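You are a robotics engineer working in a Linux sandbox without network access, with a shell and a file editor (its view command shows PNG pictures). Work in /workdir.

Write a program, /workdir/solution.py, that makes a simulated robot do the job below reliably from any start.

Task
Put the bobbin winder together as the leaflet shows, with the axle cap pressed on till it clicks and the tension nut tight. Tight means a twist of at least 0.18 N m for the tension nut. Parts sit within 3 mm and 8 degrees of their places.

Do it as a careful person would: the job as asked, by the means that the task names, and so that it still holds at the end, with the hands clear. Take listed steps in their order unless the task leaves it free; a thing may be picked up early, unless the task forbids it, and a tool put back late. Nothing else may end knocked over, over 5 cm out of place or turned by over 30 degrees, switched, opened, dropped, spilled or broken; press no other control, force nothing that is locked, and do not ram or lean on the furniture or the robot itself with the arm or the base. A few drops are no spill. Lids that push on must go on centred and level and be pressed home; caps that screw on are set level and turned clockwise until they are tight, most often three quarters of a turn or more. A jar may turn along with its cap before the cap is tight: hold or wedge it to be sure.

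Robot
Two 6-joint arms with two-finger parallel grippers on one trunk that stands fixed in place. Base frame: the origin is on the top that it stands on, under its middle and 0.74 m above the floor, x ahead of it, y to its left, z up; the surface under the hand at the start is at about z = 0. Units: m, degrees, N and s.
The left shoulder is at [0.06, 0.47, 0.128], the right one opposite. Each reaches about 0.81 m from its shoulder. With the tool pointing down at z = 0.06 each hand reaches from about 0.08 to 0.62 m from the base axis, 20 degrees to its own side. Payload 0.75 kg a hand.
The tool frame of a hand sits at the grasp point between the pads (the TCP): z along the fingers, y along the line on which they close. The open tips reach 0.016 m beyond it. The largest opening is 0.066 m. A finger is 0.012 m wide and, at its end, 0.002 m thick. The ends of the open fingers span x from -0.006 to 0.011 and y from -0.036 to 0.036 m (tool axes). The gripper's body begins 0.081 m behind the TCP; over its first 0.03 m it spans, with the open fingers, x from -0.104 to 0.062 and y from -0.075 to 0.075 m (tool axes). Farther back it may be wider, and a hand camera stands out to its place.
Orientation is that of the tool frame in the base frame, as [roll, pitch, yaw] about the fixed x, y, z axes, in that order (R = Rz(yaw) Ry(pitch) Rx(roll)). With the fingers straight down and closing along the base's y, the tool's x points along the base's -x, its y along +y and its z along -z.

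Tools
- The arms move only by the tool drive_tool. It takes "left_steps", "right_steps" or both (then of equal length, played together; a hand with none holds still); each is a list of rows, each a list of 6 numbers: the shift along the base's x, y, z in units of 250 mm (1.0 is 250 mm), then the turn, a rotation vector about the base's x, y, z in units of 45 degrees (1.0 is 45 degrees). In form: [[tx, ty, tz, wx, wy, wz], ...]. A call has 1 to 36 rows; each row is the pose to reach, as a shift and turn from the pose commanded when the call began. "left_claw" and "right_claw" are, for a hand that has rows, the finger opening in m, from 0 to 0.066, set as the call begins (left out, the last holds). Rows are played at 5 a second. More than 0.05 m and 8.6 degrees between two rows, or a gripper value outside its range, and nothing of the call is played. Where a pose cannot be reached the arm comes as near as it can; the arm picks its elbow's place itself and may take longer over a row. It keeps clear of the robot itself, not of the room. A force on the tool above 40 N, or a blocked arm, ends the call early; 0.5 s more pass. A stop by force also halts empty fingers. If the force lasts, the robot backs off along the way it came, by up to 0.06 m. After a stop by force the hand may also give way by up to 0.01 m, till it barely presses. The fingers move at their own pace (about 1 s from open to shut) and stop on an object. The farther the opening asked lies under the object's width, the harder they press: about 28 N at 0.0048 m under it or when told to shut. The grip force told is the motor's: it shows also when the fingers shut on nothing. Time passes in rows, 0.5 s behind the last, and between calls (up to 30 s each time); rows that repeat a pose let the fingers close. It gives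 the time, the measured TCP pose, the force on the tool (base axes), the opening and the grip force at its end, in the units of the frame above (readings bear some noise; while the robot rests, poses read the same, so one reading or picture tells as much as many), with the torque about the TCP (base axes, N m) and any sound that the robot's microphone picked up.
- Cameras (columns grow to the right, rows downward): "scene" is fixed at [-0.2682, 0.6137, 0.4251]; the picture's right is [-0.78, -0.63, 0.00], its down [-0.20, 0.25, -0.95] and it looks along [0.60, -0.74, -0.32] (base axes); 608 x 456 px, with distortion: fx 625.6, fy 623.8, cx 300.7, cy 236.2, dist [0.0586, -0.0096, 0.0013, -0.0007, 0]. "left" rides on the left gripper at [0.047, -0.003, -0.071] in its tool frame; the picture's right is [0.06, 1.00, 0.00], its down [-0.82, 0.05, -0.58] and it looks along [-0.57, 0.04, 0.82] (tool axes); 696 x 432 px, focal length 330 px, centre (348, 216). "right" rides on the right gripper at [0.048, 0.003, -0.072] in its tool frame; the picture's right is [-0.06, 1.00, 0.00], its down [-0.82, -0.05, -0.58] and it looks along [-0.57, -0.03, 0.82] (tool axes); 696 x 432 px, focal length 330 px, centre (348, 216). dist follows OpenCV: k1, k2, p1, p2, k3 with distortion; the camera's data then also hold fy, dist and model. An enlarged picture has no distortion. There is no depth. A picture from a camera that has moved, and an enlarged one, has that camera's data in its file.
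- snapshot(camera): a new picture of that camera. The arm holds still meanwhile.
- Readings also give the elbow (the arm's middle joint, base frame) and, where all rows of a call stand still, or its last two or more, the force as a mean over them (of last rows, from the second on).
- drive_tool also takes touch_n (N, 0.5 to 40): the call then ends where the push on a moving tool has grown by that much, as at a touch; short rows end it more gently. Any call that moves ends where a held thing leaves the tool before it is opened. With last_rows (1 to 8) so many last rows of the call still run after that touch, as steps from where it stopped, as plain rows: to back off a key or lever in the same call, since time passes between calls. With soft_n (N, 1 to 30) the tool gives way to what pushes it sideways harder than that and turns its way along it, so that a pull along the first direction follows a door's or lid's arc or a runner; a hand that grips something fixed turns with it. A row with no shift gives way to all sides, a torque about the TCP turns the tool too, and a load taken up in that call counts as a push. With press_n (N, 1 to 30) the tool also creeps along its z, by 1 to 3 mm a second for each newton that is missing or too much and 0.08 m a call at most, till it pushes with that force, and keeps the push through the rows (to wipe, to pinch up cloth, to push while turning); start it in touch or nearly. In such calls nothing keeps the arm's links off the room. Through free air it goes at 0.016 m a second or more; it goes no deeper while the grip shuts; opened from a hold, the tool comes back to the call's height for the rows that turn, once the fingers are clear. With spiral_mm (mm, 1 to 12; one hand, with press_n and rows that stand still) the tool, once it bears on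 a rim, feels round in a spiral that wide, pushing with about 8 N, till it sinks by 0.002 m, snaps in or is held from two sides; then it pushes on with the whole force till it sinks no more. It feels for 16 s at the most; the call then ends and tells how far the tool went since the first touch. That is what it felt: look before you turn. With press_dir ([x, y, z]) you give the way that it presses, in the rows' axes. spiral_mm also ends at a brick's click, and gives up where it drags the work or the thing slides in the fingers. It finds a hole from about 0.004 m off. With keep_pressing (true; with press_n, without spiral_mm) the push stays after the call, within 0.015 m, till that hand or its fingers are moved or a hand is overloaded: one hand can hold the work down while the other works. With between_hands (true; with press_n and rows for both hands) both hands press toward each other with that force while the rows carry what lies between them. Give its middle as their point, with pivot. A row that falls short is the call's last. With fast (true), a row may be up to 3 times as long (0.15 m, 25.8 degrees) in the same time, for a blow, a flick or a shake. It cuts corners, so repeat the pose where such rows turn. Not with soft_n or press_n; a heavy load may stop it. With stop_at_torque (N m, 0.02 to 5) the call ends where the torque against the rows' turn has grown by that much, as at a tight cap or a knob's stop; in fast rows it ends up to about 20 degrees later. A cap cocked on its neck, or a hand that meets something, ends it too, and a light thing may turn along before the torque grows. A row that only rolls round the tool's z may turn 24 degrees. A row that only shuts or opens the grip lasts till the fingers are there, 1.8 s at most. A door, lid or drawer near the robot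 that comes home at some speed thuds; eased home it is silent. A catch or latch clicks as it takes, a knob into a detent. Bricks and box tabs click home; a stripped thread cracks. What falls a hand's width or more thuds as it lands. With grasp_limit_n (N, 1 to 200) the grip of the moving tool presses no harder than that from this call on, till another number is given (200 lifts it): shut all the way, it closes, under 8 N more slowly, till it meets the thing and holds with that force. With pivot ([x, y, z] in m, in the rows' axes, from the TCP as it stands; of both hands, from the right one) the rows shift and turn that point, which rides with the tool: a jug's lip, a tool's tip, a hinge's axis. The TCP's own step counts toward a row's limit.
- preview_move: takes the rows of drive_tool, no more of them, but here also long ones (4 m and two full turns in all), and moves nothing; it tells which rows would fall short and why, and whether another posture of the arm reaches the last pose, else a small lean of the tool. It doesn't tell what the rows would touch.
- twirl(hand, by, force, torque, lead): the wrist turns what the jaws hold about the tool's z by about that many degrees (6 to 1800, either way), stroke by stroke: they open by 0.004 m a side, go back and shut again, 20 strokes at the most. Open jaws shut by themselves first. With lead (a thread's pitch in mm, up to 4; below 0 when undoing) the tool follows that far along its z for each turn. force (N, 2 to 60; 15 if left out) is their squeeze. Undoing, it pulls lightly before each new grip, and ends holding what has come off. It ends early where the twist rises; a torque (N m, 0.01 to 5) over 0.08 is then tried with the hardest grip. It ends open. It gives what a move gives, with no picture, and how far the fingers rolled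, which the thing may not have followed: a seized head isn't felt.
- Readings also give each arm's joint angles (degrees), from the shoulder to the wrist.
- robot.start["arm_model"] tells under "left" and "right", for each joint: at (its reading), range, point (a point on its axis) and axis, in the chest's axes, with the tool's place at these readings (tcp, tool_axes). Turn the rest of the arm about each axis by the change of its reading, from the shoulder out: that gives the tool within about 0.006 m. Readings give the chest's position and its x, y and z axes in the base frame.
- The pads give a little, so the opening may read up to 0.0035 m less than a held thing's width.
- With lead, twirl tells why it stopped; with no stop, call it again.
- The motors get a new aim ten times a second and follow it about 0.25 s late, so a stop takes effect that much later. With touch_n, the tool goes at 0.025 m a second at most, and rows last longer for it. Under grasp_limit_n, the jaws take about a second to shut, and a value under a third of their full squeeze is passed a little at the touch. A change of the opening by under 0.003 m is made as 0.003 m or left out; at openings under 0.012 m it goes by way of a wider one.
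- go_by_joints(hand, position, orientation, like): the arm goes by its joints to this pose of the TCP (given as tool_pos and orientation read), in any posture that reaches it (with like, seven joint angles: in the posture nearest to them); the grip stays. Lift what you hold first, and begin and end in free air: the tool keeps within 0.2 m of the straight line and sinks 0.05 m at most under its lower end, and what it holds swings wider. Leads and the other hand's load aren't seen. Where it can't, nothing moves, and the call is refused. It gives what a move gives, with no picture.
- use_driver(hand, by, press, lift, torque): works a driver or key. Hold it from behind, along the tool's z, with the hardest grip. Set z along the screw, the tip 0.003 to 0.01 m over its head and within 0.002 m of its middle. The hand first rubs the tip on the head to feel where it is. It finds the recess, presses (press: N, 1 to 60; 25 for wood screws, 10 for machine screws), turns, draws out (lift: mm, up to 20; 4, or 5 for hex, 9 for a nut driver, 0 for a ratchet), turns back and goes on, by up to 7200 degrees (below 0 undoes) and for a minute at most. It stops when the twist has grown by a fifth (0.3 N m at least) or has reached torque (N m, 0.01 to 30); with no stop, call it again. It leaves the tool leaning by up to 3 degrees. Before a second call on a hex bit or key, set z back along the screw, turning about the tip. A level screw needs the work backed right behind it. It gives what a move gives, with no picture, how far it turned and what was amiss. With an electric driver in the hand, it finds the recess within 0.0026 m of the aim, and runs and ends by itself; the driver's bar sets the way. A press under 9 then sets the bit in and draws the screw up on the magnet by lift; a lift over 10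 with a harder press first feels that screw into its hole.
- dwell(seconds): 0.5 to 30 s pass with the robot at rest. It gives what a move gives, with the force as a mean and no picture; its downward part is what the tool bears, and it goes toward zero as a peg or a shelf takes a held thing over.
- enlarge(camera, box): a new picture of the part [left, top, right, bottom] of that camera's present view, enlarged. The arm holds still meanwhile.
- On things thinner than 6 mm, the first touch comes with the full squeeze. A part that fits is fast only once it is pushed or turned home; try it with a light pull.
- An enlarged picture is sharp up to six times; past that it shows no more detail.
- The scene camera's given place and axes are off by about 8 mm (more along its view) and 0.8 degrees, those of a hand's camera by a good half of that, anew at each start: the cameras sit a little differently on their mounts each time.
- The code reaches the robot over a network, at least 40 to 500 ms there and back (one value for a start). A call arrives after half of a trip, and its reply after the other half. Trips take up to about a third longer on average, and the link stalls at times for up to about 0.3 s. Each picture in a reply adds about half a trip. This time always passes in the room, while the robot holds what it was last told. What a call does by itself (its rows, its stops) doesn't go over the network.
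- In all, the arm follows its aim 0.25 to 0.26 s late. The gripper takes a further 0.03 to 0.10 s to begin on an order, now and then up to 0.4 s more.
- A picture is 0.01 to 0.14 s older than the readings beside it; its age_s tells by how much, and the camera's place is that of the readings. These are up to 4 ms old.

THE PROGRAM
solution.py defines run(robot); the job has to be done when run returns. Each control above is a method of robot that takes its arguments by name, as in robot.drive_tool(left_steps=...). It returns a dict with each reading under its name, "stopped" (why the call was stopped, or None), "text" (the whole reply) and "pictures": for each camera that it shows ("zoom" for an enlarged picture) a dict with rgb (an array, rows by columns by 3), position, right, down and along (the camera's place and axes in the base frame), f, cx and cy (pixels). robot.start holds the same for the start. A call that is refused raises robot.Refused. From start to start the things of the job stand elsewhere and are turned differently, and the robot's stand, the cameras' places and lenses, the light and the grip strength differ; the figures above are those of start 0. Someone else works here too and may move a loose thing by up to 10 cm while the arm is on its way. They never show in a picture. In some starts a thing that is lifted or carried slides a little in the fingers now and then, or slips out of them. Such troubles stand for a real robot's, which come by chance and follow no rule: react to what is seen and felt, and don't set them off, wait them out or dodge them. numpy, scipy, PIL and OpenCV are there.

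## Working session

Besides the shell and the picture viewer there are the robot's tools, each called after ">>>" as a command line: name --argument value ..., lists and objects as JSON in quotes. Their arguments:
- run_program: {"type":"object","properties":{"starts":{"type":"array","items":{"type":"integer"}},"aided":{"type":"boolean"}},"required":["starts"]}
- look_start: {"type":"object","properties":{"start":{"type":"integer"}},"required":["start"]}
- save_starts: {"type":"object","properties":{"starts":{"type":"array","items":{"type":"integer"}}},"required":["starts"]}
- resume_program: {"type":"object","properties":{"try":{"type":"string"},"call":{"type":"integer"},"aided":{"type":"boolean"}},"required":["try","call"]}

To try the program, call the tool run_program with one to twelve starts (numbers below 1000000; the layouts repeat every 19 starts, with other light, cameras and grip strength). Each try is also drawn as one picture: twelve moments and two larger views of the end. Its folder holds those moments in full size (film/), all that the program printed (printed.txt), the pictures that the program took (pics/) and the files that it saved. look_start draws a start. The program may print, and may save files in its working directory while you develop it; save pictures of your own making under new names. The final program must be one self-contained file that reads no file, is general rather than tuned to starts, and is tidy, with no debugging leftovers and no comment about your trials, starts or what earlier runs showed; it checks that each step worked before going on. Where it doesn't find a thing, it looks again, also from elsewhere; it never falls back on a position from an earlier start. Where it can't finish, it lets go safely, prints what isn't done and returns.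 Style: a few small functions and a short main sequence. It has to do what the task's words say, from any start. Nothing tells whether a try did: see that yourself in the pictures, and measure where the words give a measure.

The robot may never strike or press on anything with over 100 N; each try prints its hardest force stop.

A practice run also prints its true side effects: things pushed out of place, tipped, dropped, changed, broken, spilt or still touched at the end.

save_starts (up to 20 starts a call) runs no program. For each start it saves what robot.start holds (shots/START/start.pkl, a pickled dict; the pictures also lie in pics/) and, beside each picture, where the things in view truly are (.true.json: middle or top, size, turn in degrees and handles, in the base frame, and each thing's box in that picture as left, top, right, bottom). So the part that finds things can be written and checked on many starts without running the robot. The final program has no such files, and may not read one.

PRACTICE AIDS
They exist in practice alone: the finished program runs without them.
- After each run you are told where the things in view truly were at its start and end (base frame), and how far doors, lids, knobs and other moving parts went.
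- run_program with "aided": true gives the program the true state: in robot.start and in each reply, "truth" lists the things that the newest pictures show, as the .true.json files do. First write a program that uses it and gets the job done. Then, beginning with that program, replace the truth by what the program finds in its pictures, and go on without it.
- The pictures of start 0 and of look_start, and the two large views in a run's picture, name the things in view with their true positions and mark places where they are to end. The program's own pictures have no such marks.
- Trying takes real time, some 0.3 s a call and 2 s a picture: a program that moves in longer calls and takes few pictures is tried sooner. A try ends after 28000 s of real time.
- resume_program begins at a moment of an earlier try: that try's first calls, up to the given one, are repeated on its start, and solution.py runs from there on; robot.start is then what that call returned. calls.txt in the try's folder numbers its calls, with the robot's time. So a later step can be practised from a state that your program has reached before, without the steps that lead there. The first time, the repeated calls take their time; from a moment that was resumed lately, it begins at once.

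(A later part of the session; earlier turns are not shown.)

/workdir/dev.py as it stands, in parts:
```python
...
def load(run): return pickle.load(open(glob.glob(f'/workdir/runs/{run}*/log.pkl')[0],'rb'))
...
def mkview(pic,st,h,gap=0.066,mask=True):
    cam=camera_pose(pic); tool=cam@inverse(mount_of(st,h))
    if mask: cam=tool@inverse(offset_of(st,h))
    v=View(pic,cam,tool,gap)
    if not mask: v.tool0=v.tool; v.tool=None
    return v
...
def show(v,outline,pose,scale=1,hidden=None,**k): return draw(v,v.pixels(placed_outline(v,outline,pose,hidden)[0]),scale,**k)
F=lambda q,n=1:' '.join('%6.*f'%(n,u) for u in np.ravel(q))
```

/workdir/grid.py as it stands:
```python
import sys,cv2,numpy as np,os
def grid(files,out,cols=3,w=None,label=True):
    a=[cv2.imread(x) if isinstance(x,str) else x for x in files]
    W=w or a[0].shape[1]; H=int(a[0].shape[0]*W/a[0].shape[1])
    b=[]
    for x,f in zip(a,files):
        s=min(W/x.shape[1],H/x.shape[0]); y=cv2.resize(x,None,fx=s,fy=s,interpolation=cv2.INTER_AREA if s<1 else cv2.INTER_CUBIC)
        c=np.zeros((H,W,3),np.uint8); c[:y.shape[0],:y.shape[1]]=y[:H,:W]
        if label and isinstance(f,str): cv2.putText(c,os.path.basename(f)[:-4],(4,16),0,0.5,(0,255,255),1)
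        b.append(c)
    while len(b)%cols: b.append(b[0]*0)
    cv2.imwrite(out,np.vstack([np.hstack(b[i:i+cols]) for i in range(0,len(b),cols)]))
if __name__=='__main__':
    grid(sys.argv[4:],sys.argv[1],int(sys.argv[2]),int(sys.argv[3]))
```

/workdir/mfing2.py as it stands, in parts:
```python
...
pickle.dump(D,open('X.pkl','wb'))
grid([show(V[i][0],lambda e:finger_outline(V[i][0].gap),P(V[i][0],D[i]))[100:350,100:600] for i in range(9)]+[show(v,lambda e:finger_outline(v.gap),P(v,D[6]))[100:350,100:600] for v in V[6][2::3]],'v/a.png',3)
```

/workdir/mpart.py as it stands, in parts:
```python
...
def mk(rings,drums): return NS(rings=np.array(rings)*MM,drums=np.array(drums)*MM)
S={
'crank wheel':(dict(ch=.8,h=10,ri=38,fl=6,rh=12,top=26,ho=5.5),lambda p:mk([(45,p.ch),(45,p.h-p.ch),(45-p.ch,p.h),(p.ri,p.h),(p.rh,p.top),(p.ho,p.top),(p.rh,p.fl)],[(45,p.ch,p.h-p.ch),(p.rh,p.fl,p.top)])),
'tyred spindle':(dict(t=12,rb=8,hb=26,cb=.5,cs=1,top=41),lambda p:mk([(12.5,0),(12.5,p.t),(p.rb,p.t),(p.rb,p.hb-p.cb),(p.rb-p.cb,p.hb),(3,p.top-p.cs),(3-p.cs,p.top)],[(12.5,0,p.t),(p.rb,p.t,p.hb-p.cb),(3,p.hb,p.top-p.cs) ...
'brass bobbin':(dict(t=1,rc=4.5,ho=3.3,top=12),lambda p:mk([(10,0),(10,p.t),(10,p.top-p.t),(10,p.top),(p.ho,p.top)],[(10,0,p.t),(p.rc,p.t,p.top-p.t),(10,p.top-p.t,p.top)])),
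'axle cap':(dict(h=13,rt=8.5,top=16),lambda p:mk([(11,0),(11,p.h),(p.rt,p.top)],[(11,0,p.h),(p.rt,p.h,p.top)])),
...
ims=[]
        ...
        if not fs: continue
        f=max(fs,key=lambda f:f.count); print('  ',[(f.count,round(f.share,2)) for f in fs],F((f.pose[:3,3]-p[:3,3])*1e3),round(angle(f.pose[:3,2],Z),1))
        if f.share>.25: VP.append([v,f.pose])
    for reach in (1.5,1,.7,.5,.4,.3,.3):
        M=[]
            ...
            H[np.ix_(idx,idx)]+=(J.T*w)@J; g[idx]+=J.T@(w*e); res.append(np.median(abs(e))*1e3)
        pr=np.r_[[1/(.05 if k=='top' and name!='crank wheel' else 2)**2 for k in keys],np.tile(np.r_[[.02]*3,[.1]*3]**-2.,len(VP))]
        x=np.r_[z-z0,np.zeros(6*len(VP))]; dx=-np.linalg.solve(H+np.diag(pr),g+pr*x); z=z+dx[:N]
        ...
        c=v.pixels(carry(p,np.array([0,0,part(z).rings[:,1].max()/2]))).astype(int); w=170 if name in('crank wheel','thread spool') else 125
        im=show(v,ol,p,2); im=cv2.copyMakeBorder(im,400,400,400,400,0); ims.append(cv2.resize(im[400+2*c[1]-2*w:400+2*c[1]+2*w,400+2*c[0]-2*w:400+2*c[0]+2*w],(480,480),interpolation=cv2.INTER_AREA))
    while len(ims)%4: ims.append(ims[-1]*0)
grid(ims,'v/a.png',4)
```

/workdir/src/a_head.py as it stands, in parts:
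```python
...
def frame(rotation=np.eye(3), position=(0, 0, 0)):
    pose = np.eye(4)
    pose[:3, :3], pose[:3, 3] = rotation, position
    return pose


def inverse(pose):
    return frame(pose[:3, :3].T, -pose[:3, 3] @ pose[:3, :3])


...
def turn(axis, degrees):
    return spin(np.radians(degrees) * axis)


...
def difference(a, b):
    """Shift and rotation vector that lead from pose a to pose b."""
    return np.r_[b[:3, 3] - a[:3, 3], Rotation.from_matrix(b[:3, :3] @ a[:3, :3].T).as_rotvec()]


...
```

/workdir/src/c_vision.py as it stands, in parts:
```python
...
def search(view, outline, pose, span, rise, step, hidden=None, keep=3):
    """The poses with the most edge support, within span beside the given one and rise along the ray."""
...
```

View /workdir/v/a.png

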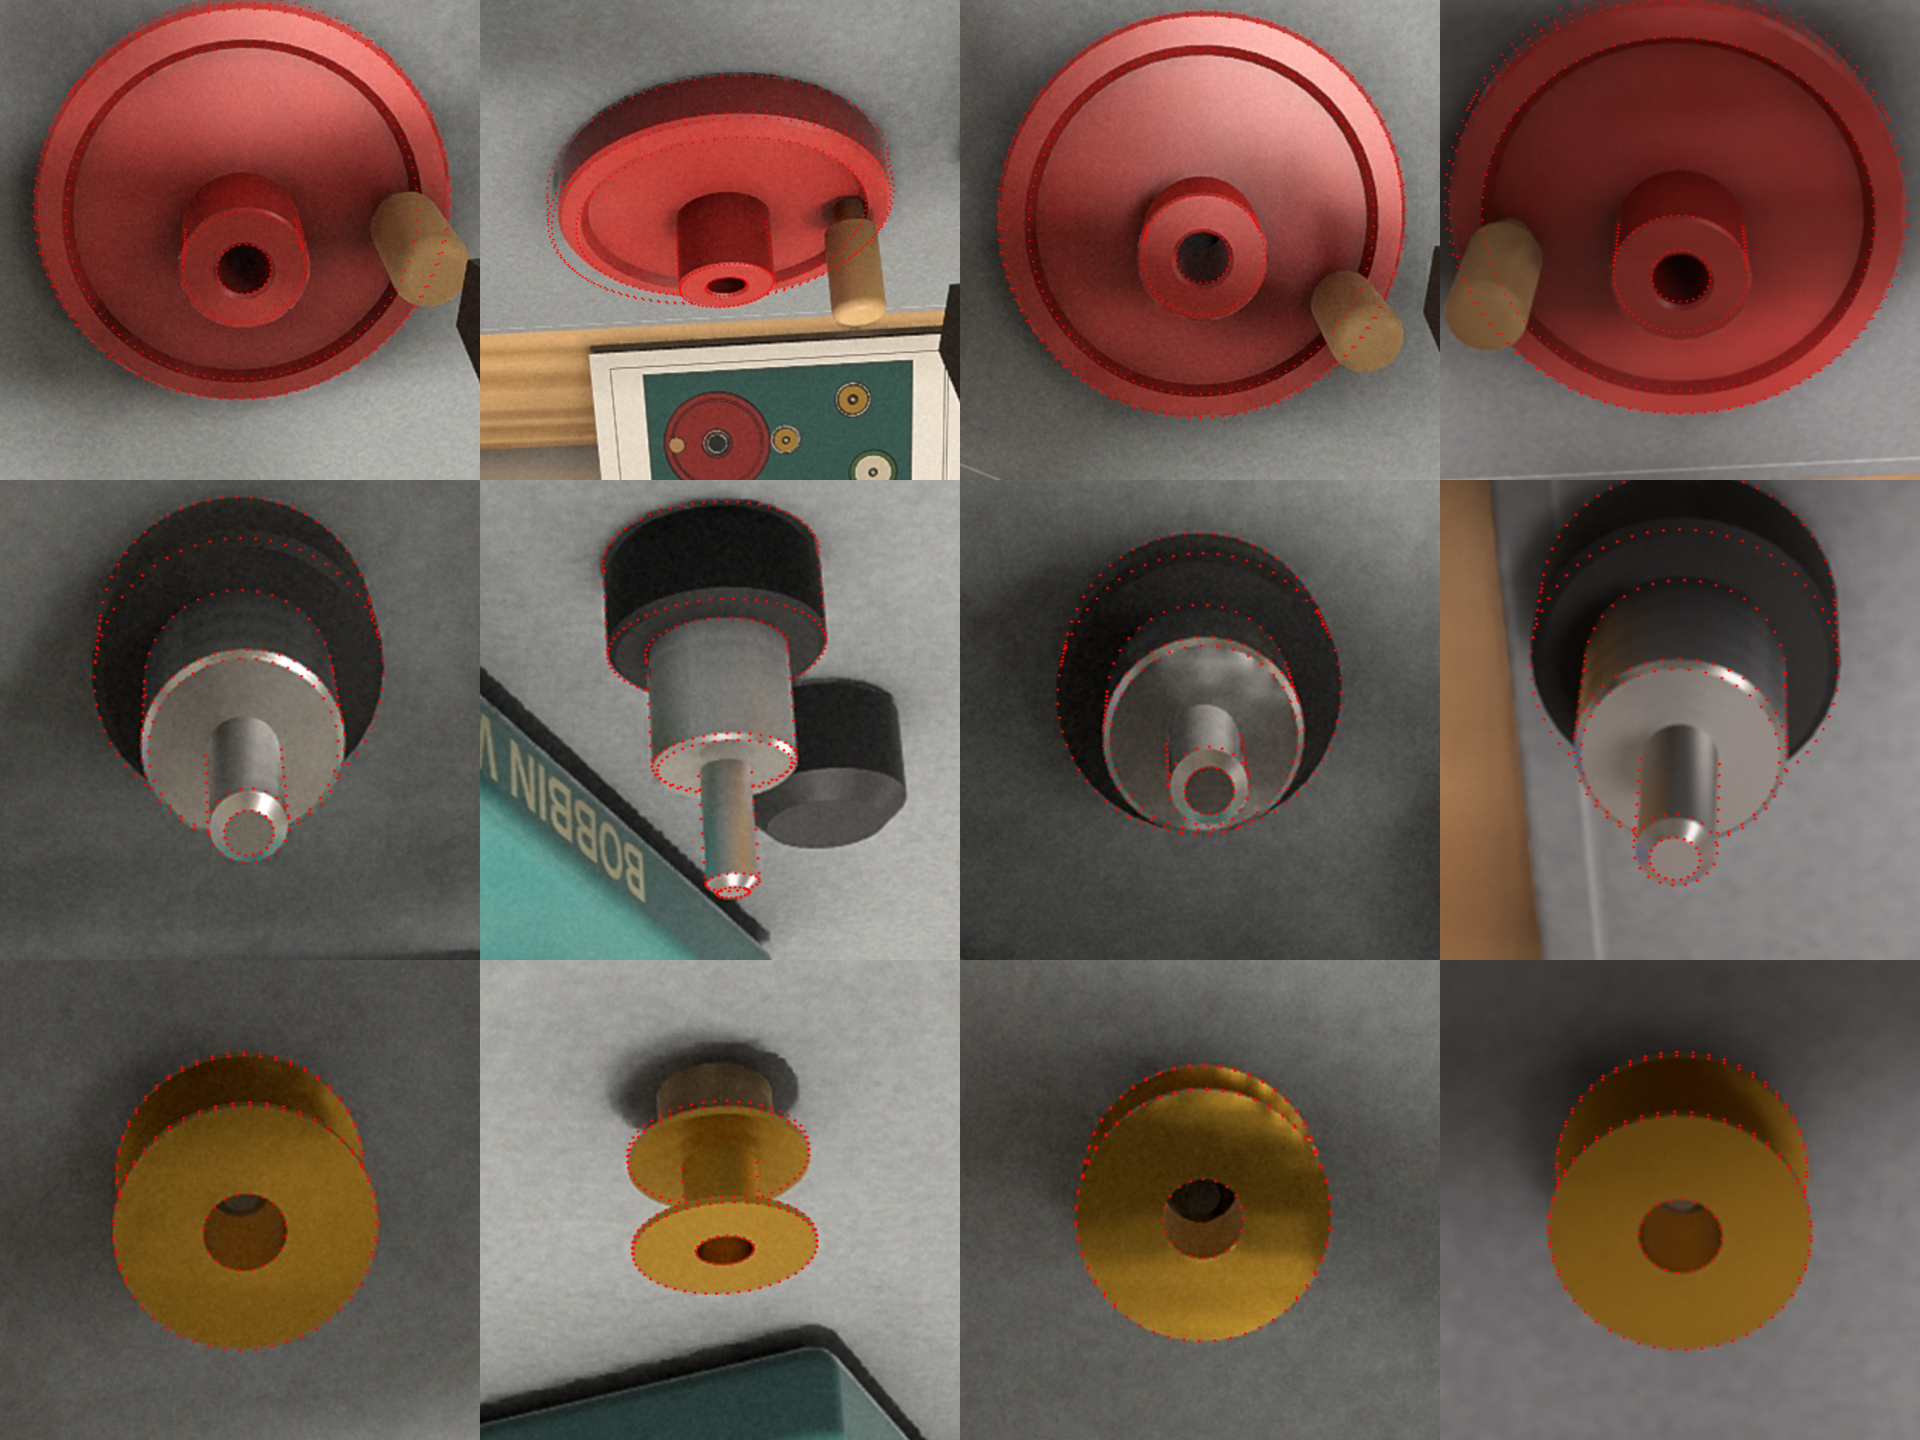

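```bash
cd /workdir; python3 - <<'E'
s=open('mpart.py').read()
a=s.index("'crank wheel':"); b=s.index("'brass bobbin':")
s=s[:a]+"""'crank wheel':(dict(cb=.8,ch=.8,h=12,ri=38.3,rj=36,fl=9.5,rh=12,c2=.6,top=28,ho=5.3),lambda p:mk([(45,p.cb),(45,p.h-p.ch),(45-p.ch,p.h),(p.ri,p.h),(p.rj,p.fl),(p.rh-p.c2,p.top),(p.rh,p.top-p.c2),(p.ho,p.top),(p.rh,p.fl)],[(45,p.cb,p.h-p.ch),(p.rh,p.fl,p.top-p.c2)])),
'tyred spindle':(dict(t0=.5,t1=10.3,t=12,rb=8,hb=26,cb=.5,cs=1.1,rs=2.8,top=41),lambda p:mk([(12.5,p.t0),(12.5,p.t1),(p.rb,p.t),(p.rb,p.hb-p.cb),(p.rb-p.cb,p.hb),(p.rs,p.hb),(p.rs,p.top-p.cs),(p.rs-p.cs,p.top)],[(12.5,p.t0,p.t1),(p.rb,p.t,p.hb-p.cb),(p.rs,p.hb,p.top-p.cs)])),
"""+s[b:]
s=s.replace("im=show(v,ol,p,2)","im=show(v,ol,p,2,col=(255,255,0))")
s=s.replace("print('  ',[","0 and print('  ',[").replace("for reach in (1.5,1,.7,.5,.4,.3,.3)","for reach in (2,1.5,1.5,1,1,.7,.5,.4,.3,.3)")
open('mpart.py','w').write(s)
E
time python3 mpart.py wheel spindle cap nut
```

```text
crank wheel {'cb': 0.2, 'ch': 0.97, 'h': 11.8, 'ri': 38.91, 'rj': 36.0, 'fl': 9.5, 'rh': 12.87, 'c2': 0.0, 'top': 28.8, 'ho': 5.27} sd   1.15   0.03   1.15   0.03   2.00   2.00   0.03   0.03   1.15   0.04 res  0.057  0.140  0.069  0.062
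tyred spindle {'t0': 1.61, 't1': 10.67, 't': 11.86, 'rb': 8.05, 'hb': 25.91, 'cb': -0.0, 'cs': 1.04, 'rs': 2.82, 'top': 41.0} sd   0.24   0.16   0.16   0.02   0.10   0.02   0.03   0.02   0.05 res  0.026  0.044  0.022  0.025
axle cap {'h': 12.76, 'rt': 8.02, 'top': 15.99} sd   0.11   0.02   0.05 res  0.038  0.031  0.024  0.017
tension nut {'b': 5.32, 'rb': 7.8, 'rk': 12.81, 'h': 13.83, 'rt': 11.92, 'ho': 4.08, 'top': 15.0} sd   0.27   0.45   0.24   0.09   0.23   0.08   0.05 res  0.073  0.062  0.110  0.075
real	0m6.923s
user	0m7.123s
sys	0m0.379s
```

View /workdir/v/a.png

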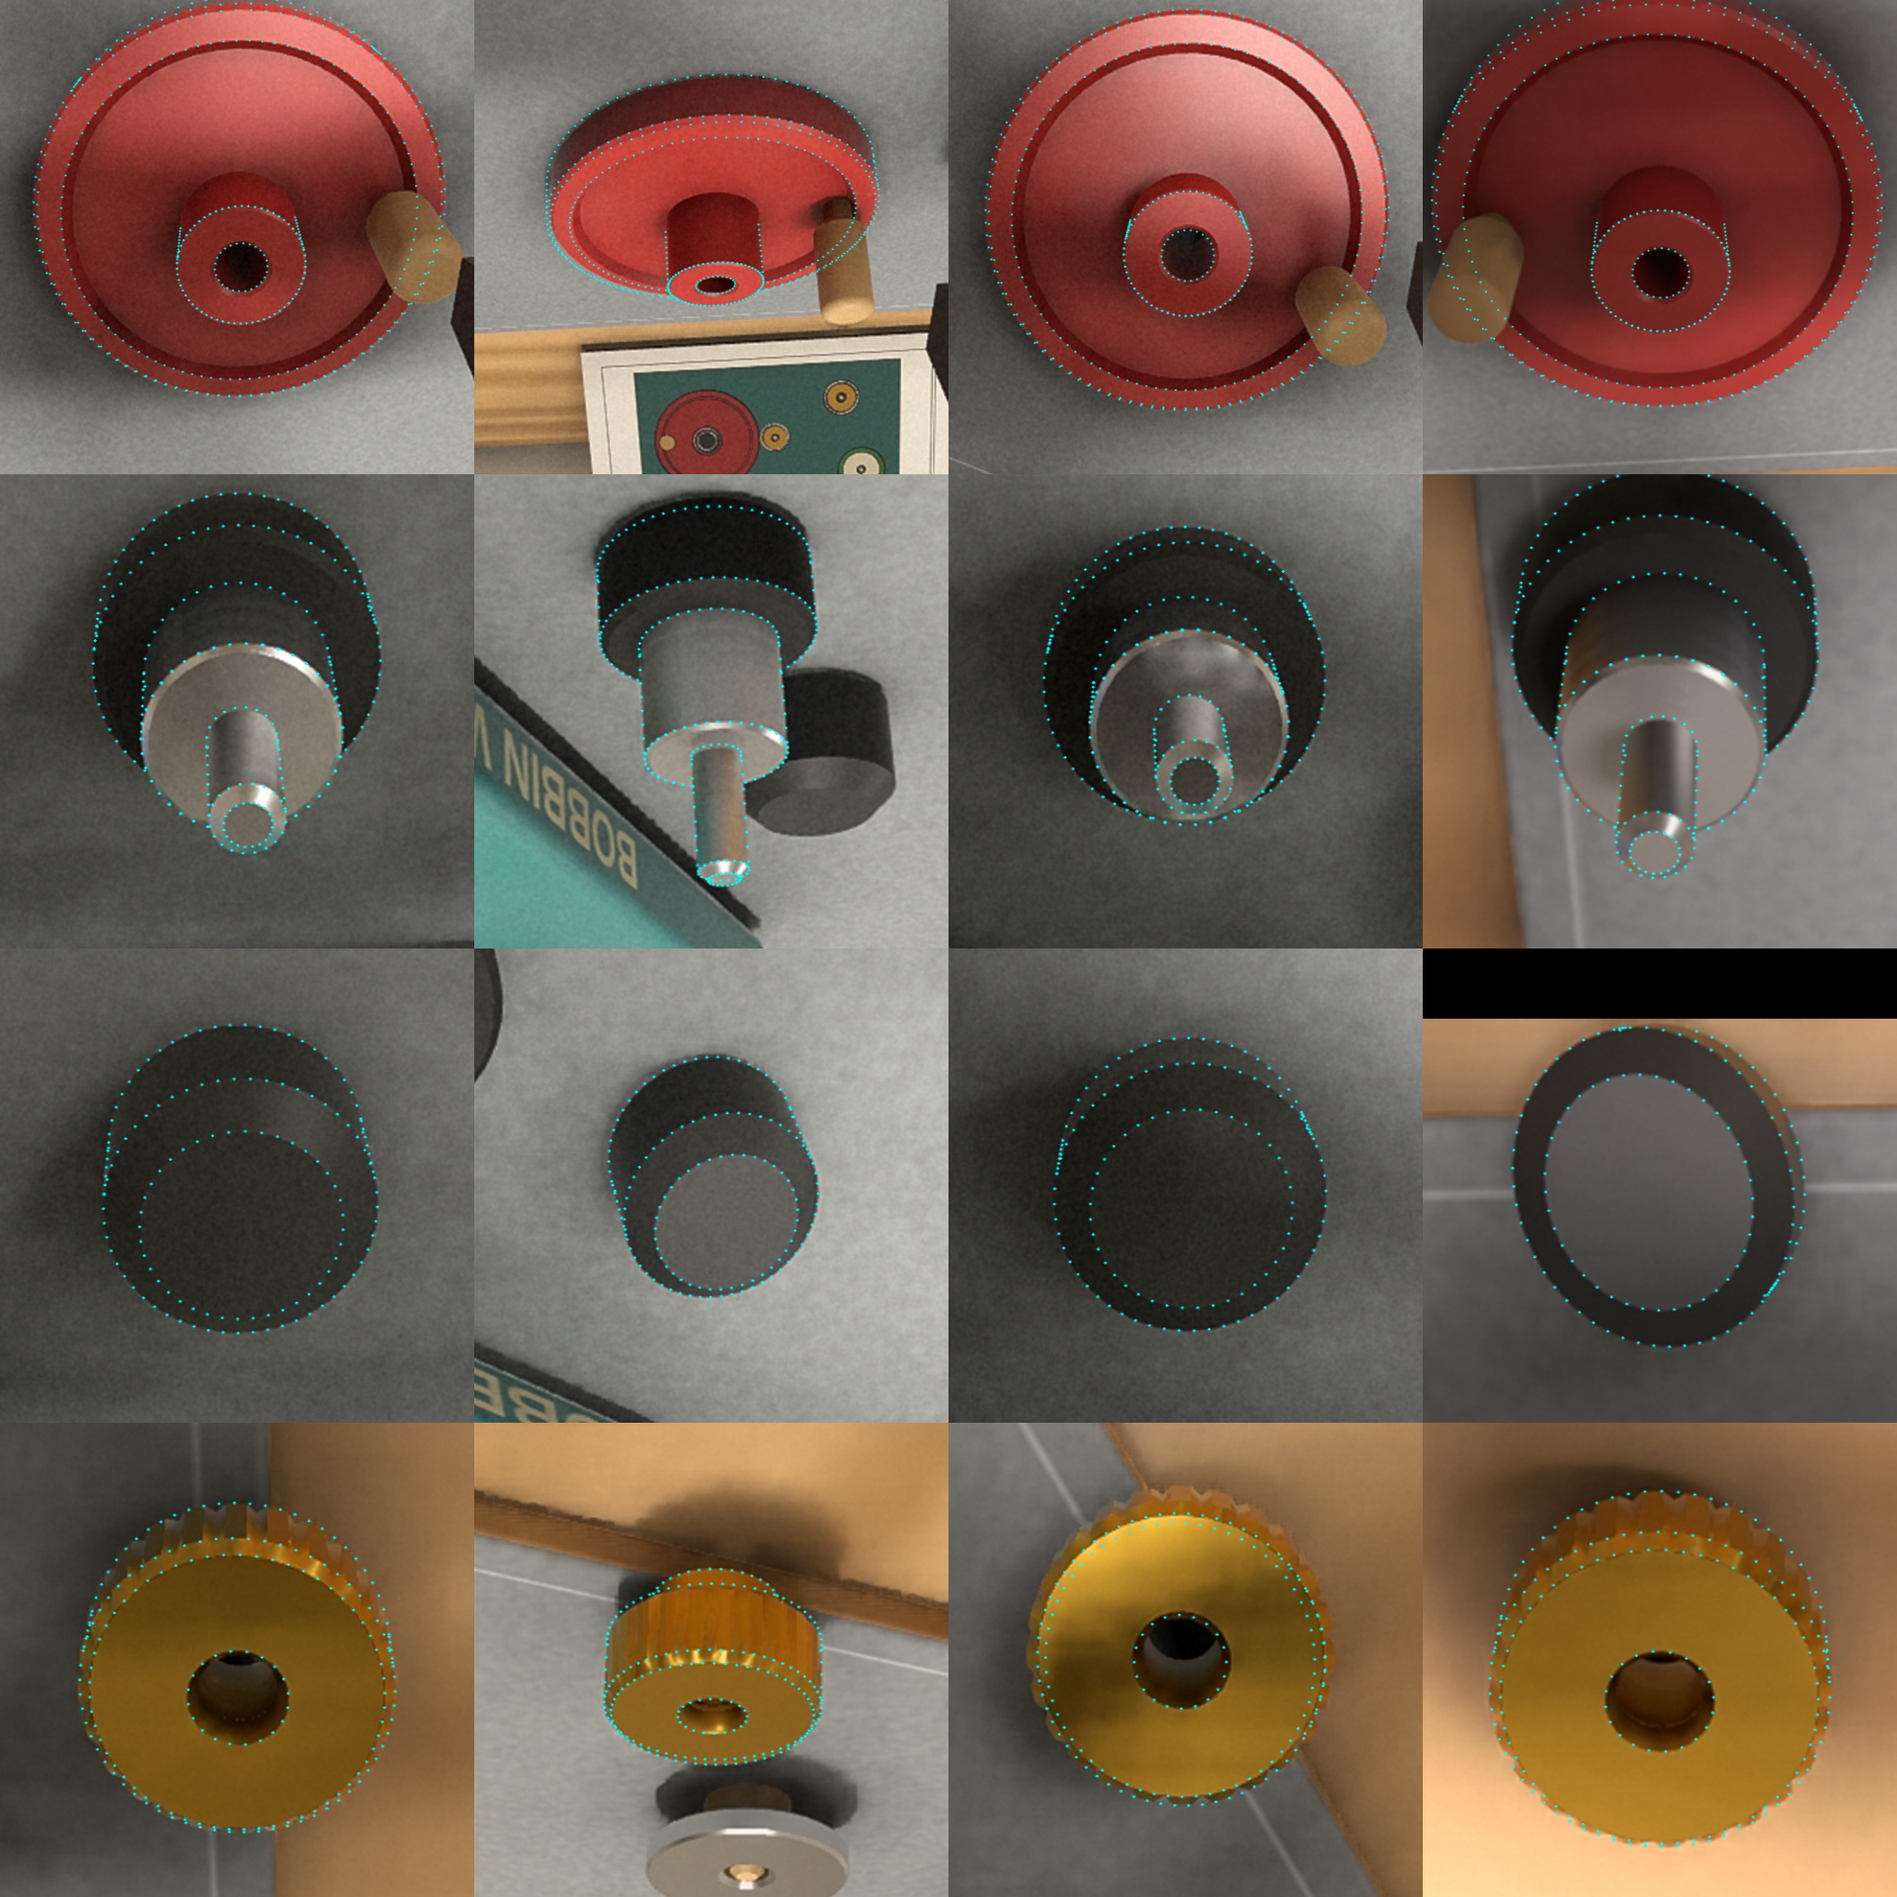

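```bash
cd /workdir; python3 - <<'E'
s=open('mpart.py').read()
a=s.index("'crank wheel':"); b=s.index("'tyred spindle':")
s=s[:a]+"""'crank wheel':(dict(cb=1,ch=1,h=12,ri=39,rj=37,fl=8,rh=13,top=29,ho=5.3),lambda p:mk([(45,p.cb),(45,p.h-p.ch),(45-p.ch,p.h),(p.ri,p.h),(p.rj,p.fl),(p.rh,p.top),(p.ho,p.top),(p.rh,p.fl)],[(45,p.cb,p.fl),(p.rh,p.fl,p.top)])),
"""+s[b:]
s=s.replace("if k=='top' and name!='crank wheel'","if k==('top' if name!='crank wheel' else 'h')")
s=s.replace("VP[:4]","VP[1:4]").replace("%4","%3").replace("'v/a.png',4","'v/a.png',3").replace("(480,480)","(420,420)")
open('mpart.py','w').write(s)
E
time python3 mpart.py wheel disc felt thread
```

```text
crank wheel {'cb': 1.11, 'ch': 0.98, 'h': 12.0, 'ri': 38.9, 'rj': 37.0, 'fl': 9.05, 'rh': 13.01, 'top': 29.29, 'ho': 5.25} sd   0.33   0.04   0.05   0.03   0.03   0.10   0.02   0.14   0.04 res  0.041  0.043  0.036
tension disc {'c': -0.0, 'cb': 0.83, 'ho': 3.95, 'top': 4.0} sd   0.02   0.12   0.06   0.05 res  0.063  0.052  0.050  0.032
spool felt {'c': -0.01, 'cb': 0.89, 'ho': 3.63, 'top': 5.0} sd   0.02   0.08   0.03   0.05 res  0.041  0.034  0.045  0.046
thread spool {'t': 3.03, 'rt': 14.25, 'ho': 3.43, 'top': 55.99} sd   0.06   0.04   0.06   0.05 res  0.056  0.094  0.049
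real	0m7.448s
user	0m7.456s
sys	0m0.639s
```

View /workdir/v/a.png

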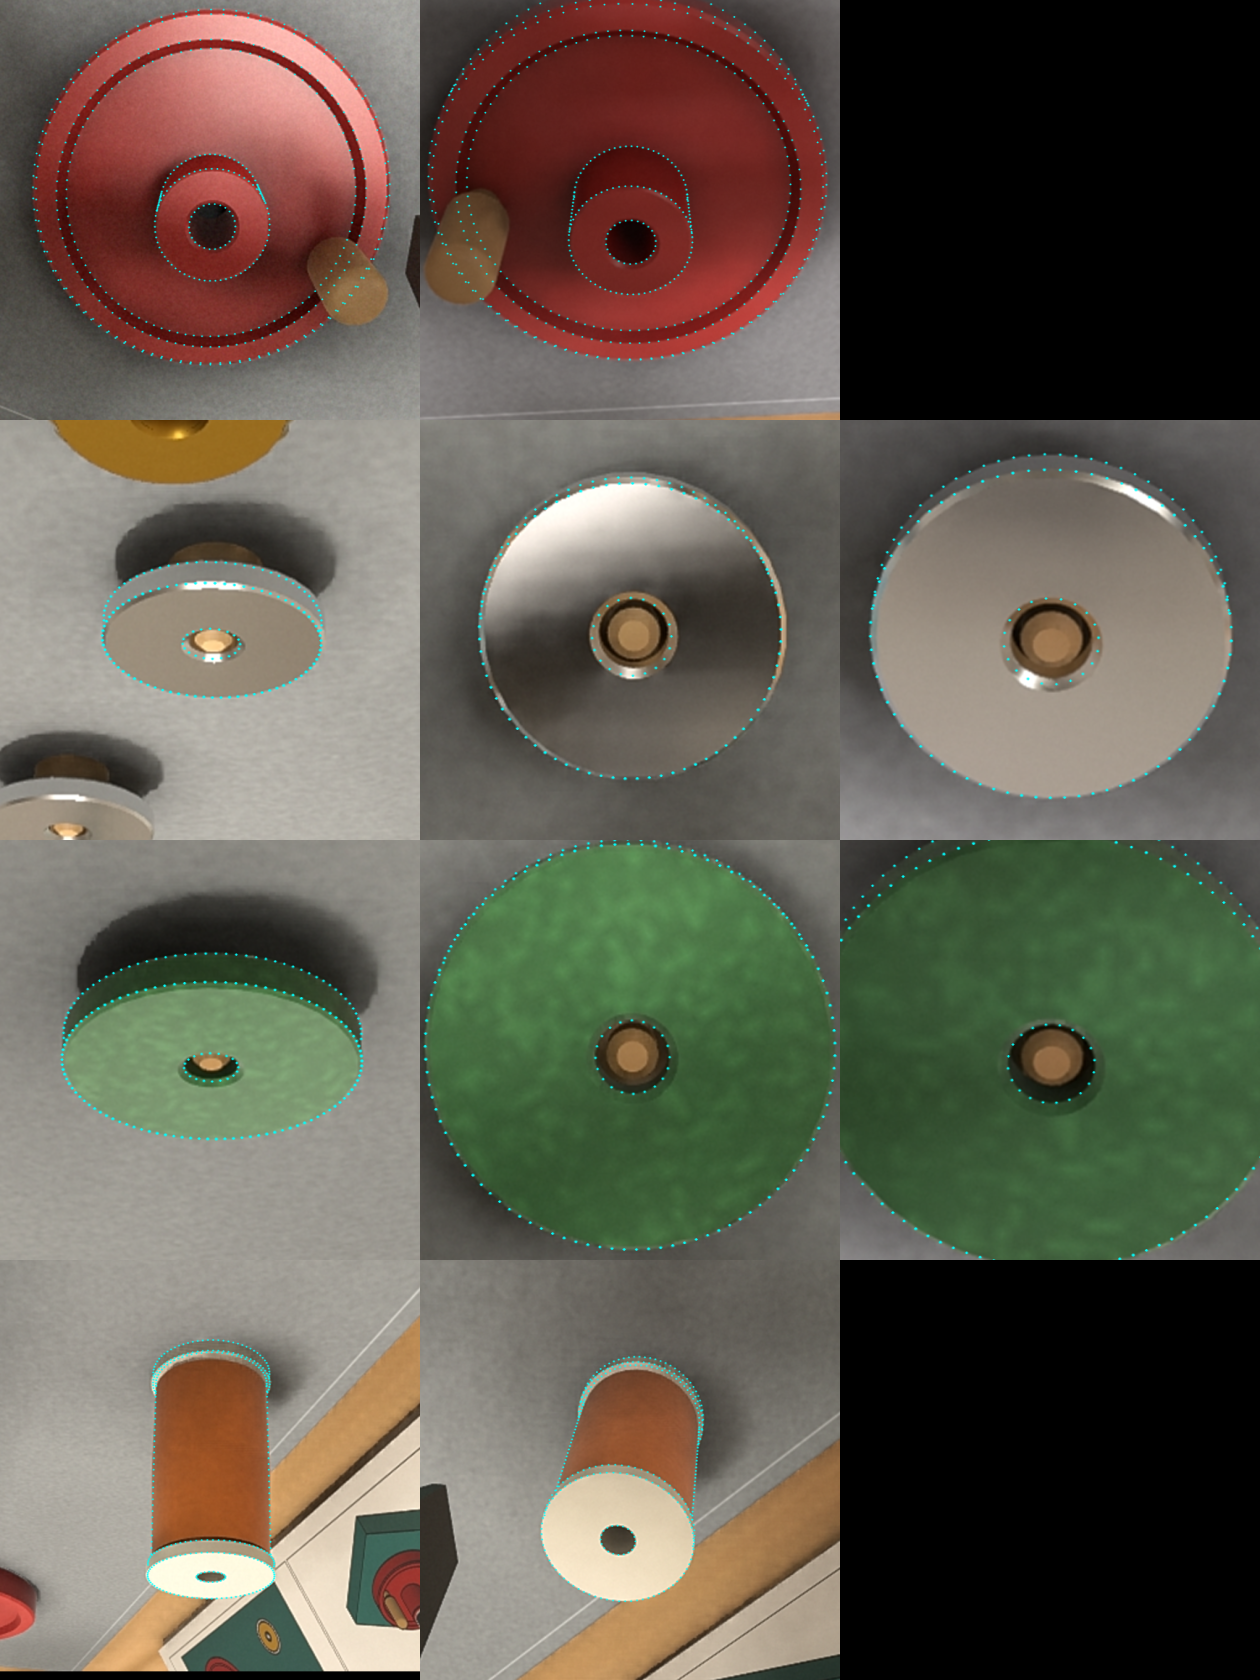

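```bash
cd /workdir
cat > an12.py <<'E'
from dev import *
out={}
for run in ('012_start3','012_start17','012_start22'):
    st,log=load(run); t=[t for t in st['truth'] if t['name']=='winder base'][0]
    B=frame(turn(Z,t['yaw']),[*t['centre'][:2],PLATE_TOP]); out[run]=(st['arm_model'],st['chest position'],B,[]); ims=[]
    for k,a,r in log:
        if k=='move': last=r; continue
        h=a['c']; v=mkview(r['pictures'][h],st,h)
        fs=[fit([v],base_outline,p,(8,6,4,3,2,1,.6,.6),tilt=4) for p in search(v,base_outline,B,.05,.04,.003,keep=3)]
        if not fs: continue
        f=max(fs,key=lambda f:f.count); true_tool=B@inverse(f.pose)@v.tool; d=difference(v.tool,true_tool)
        print(h[0],[f.count for f in fs],round(f.share,2),F(d[:3]*1e3),'|',F(np.degrees(d[3:])),'| sd',F(np.sqrt(np.diag(f.spread))*[1e3,1e3,1e3,57,57,57],2))
        out[run][3].append((h,np.radians(last[h+'_joint angles'])[[0,1,3,4,5,6]],v.tool,f))
        ims.append(show(v,base_outline,f.pose))
    if run=='012_start3': grid(ims[:16],'v/a.png',4,480)
pickle.dump({k:(a,b,c,[(h,q,t,tuple(f)) for h,q,t,f in d]) for k,(a,b,c,d) in out.items()},open('X12.pkl','wb'))
E
time python3 an12.py > v/o.txt; head -32 v/o.txt; awk '{print $0}' v/o.txt | tail -58 | cut -c1-24 | paste - - - - -
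```

```text
r [248, 57, 72] 0.93   -2.3    9.7    0.7 |    0.4   -4.2   -2.9 | sd   0.08   0.07   0.15   0.09   0.12   0.07
r [236, 68, 82] 0.86   -2.3    9.5   -0.4 |    0.5   -4.6   -2.8 | sd   0.08   0.11   0.27   0.15   0.12   0.07
r [288, 84, 101] 0.94   -1.4    8.1   -0.8 |    0.5   -4.7   -2.6 | sd   0.05   0.12   0.21   0.11   0.12   0.06
r [276, 57, 94] 0.91   -1.3    7.6   -1.5 |    0.4   -4.7   -2.9 | sd   0.09   0.11   0.25   0.12   0.15   0.08
r [220, 95, 80] 0.9   -1.8   10.2   -1.3 |   -0.0   -4.5   -3.0 | sd   0.08   0.14   0.29   0.15   0.14   0.08
r [222, 81, 68] 0.93   -3.1   10.4    0.5 |    0.7   -4.2   -2.3 | sd   0.10   0.06   0.13   0.09   0.11   0.10
r [298, 64, 85] 0.95   -1.8    9.5    0.9 |    0.8   -4.0   -4.1 | sd   0.11   0.07   0.25   0.13   0.15   0.09
r [306, 71, 72] 0.88   -4.0    9.8   -3.2 |   -0.8   -3.9   -4.9 | sd   0.07   0.07   0.22   0.13   0.17   0.07
r [220, 79, 91] 0.96    0.5    8.2   -1.3 |   -0.2   -4.6   -1.7 | sd   0.08   0.20   0.21   0.09   0.15   0.08
r [222, 49, 62] 0.91    0.7    6.2   -1.6 |   -1.1   -4.5   -2.3 | sd   0.34   0.64   0.59   0.14   0.17   0.11
r [225, 83, 81] 0.9    0.9   10.3   -0.2 |    1.3   -4.2   -1.2 | sd   0.34   0.35   0.43   0.13   0.12   0.15
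r [250, 106, 84] 0.9    4.2    7.6   -2.2 |    0.4   -4.5   -2.2 | sd   0.38   0.88   0.89   0.18   0.20   0.15
r [254, 126, 70] 0.82   -0.4    3.7   -3.5 |   -1.8   -2.7   -1.3 | sd   0.10   0.46   0.20   0.09   0.19   0.08
r [246, 97, 86] 0.92   -4.9   15.3    6.0 |    2.8   -3.2   -0.6 | sd   0.16   0.08   0.14   0.11   0.11   0.14
r [242, 57, 73] 0.92   -2.6    9.7    0.6 |    0.5   -4.4   -2.7 | sd   0.08   0.06   0.14   0.09   0.11   0.07
l [206, 49, 48] 0.96   -4.0   -5.1   -2.9 |   -1.4   -0.3   -2.0 | sd   0.07   0.07   0.15   0.09   0.12   0.07
l [185, 79, 65] 0.87   -3.1   -4.4   -2.9 |   -1.7   -0.3   -2.1 | sd   0.11   0.12   0.31   0.15   0.15   0.09
l [219, 95, 102] 0.95   -3.2   -4.5   -3.7 |   -1.9   -0.5   -1.9 | sd   0.07   0.13   0.20   0.12   0.14   0.08
l [249, 84, 85] 0.88   -3.8   -3.9   -3.3 |   -2.1   -1.0   -1.9 | sd   0.09   0.09   0.25   0.14   0.15   0.09
l [173, 48, 73] 0.81   -4.6   -6.4   -3.7 |   -1.2   -0.9   -2.2 | sd   0.14   0.11   0.34   0.20   0.21   0.12
l [178, 49, 74] 0.83   -3.7   -6.5   -3.9 |   -1.2   -0.6   -2.1 | sd   0.14   0.10   0.36   0.20   0.21   0.12
l [176, 74, 51] 0.83   -4.0   -6.7   -4.0 |   -1.2   -0.7   -2.2 | sd   0.13   0.11   0.36   0.20   0.20   0.12
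l [180, 74, 53] 0.84   -4.7   -6.0   -3.7 |   -1.3   -0.9   -2.1 | sd   0.14   0.12   0.33   0.21   0.22   0.13
l [250, 59, 69] 0.89   -3.1   -4.3   -3.1 |   -1.6   -0.5   -1.9 | sd   0.08   0.18   0.21   0.07   0.13   0.06
l [271, 64, 77] 0.88   -2.5   -3.8   -2.4 |   -1.6   -1.0   -1.8 | sd   0.09   0.28   0.27   0.08   0.13   0.07
l [229, 83, 84] 0.85   -4.3   -4.4   -3.3 |   -1.5   -0.1   -1.9 | sd   0.39   0.37   0.44   0.11   0.14   0.13
l [243, 63, 87] 0.89   -3.4   -4.8   -2.9 |   -1.7   -0.4   -1.9 | sd   0.48   0.84   0.87   0.14   0.22   0.13
l [281, 122, 101] 0.83   -0.5   -2.9   -1.0 |   -1.2   -1.9   -1.0 | sd   0.08   0.38   0.19   0.07   0.14   0.07
l [207, 98, 81] 0.87   -5.6   -4.6   -2.2 |   -0.6    0.2   -2.0 | sd   0.20   0.06   0.22   0.10   0.12   0.09
l [204, 78, 62] 0.89   -3.7   -4.6   -3.0 |   -1.4   -0.3   -2.0 | sd   0.07   0.07   0.14   0.09   0.12   0.07
r [258, 74, 58] 0.93    1.5   -5.2    0.3 |   -1.2    0.8   -0.3 | sd   0.07   0.07   0.13   0.09   0.11   0.07
r [266, 81, 85] 0.89    1.0   -5.9   -1.0 |   -1.0    0.8   -0.6 | sd   0.07   0.09   0.21   0.13   0.11   0.06
r [287, 110, 88] 0.89   	r [274, 84, 91] 0.9    1	r [208, 91, 66] 0.91    	r [222, 83, 62] 0.91    	r [276, 66, 62] 0.95    
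r [341, 104, 54] 0.93   	r [217, 102, 93] 0.94   	r [219, 59, 63] 0.84   -	r [237, 74, 77] 0.89    	r [244, 75, 89] 0.88    
r [230, 129, 79] 0.76   	r [242, 72, 71] 0.91    	r [254, 61, 54] 0.95    	l [258, 77, 55] 0.92    	l [256, 57, 64] 0.9    1
l [246, 81, 92] 0.9    0	l [264, 99, 102] 0.83   	l [222, 75, 65] 0.79    	l [221, 94, 73] 0.88    	l [230, 93, 103] 0.88   
l [235, 90, 91] 0.86    	l [217, 90, 79] 0.92    	l [225, 94, 42] 0.87    	l [227, 61, 39] 0.87    	l [231, 67, 66] 0.85    
l [285, 122, 110] 0.84  	l [203, 62, 63] 0.9    5	l [255, 71, 60] 0.95    	r [235, 58, 74] 0.87   -	r [237, 66, 78] 0.88   -
r [262, 97, 106] 0.86   	r [269, 58, 59] 0.88   -	r [215, 81, 88] 0.91   -	r [213, 82, 74] 0.89   -	r [287, 60, 82] 0.91   -
r [290, 32, 70] 0.82   -	r [220, 82, 86] 0.94    	r [210, 42, 61] 0.84    	r [226, 82, 74] 0.84    	r [237, 85, 77] 0.86    
r [245, 120, 114] 0.79  	r [242, 90, 89] 0.88   -	r [226, 51, 78] 0.86   -	l [265, 69, 49] 0.96   -	l [207, 89, 85] 0.85   -
l [253, 106, 111] 0.88  	l [277, 104, 102] 0.91  	l [210, 94, 87] 0.91   -	l [206, 94, 87] 0.88   -	l [212, 88, 49] 0.91   -
l [203, 87, 65] 0.87   -	l [253, 68, 78] 0.95   -	l [179, 61, 62] 0.93   -	l [228, 85, 67] 0.87   -	l [234, 87, 65] 0.85   -
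l [284, 127, 110] 0.84  	l [208, 93, 80] 0.9   -5	l [266, 70, 49] 0.96   -		
real	0m8.289s
user	0m8.250s
sys	0m0.397s
```

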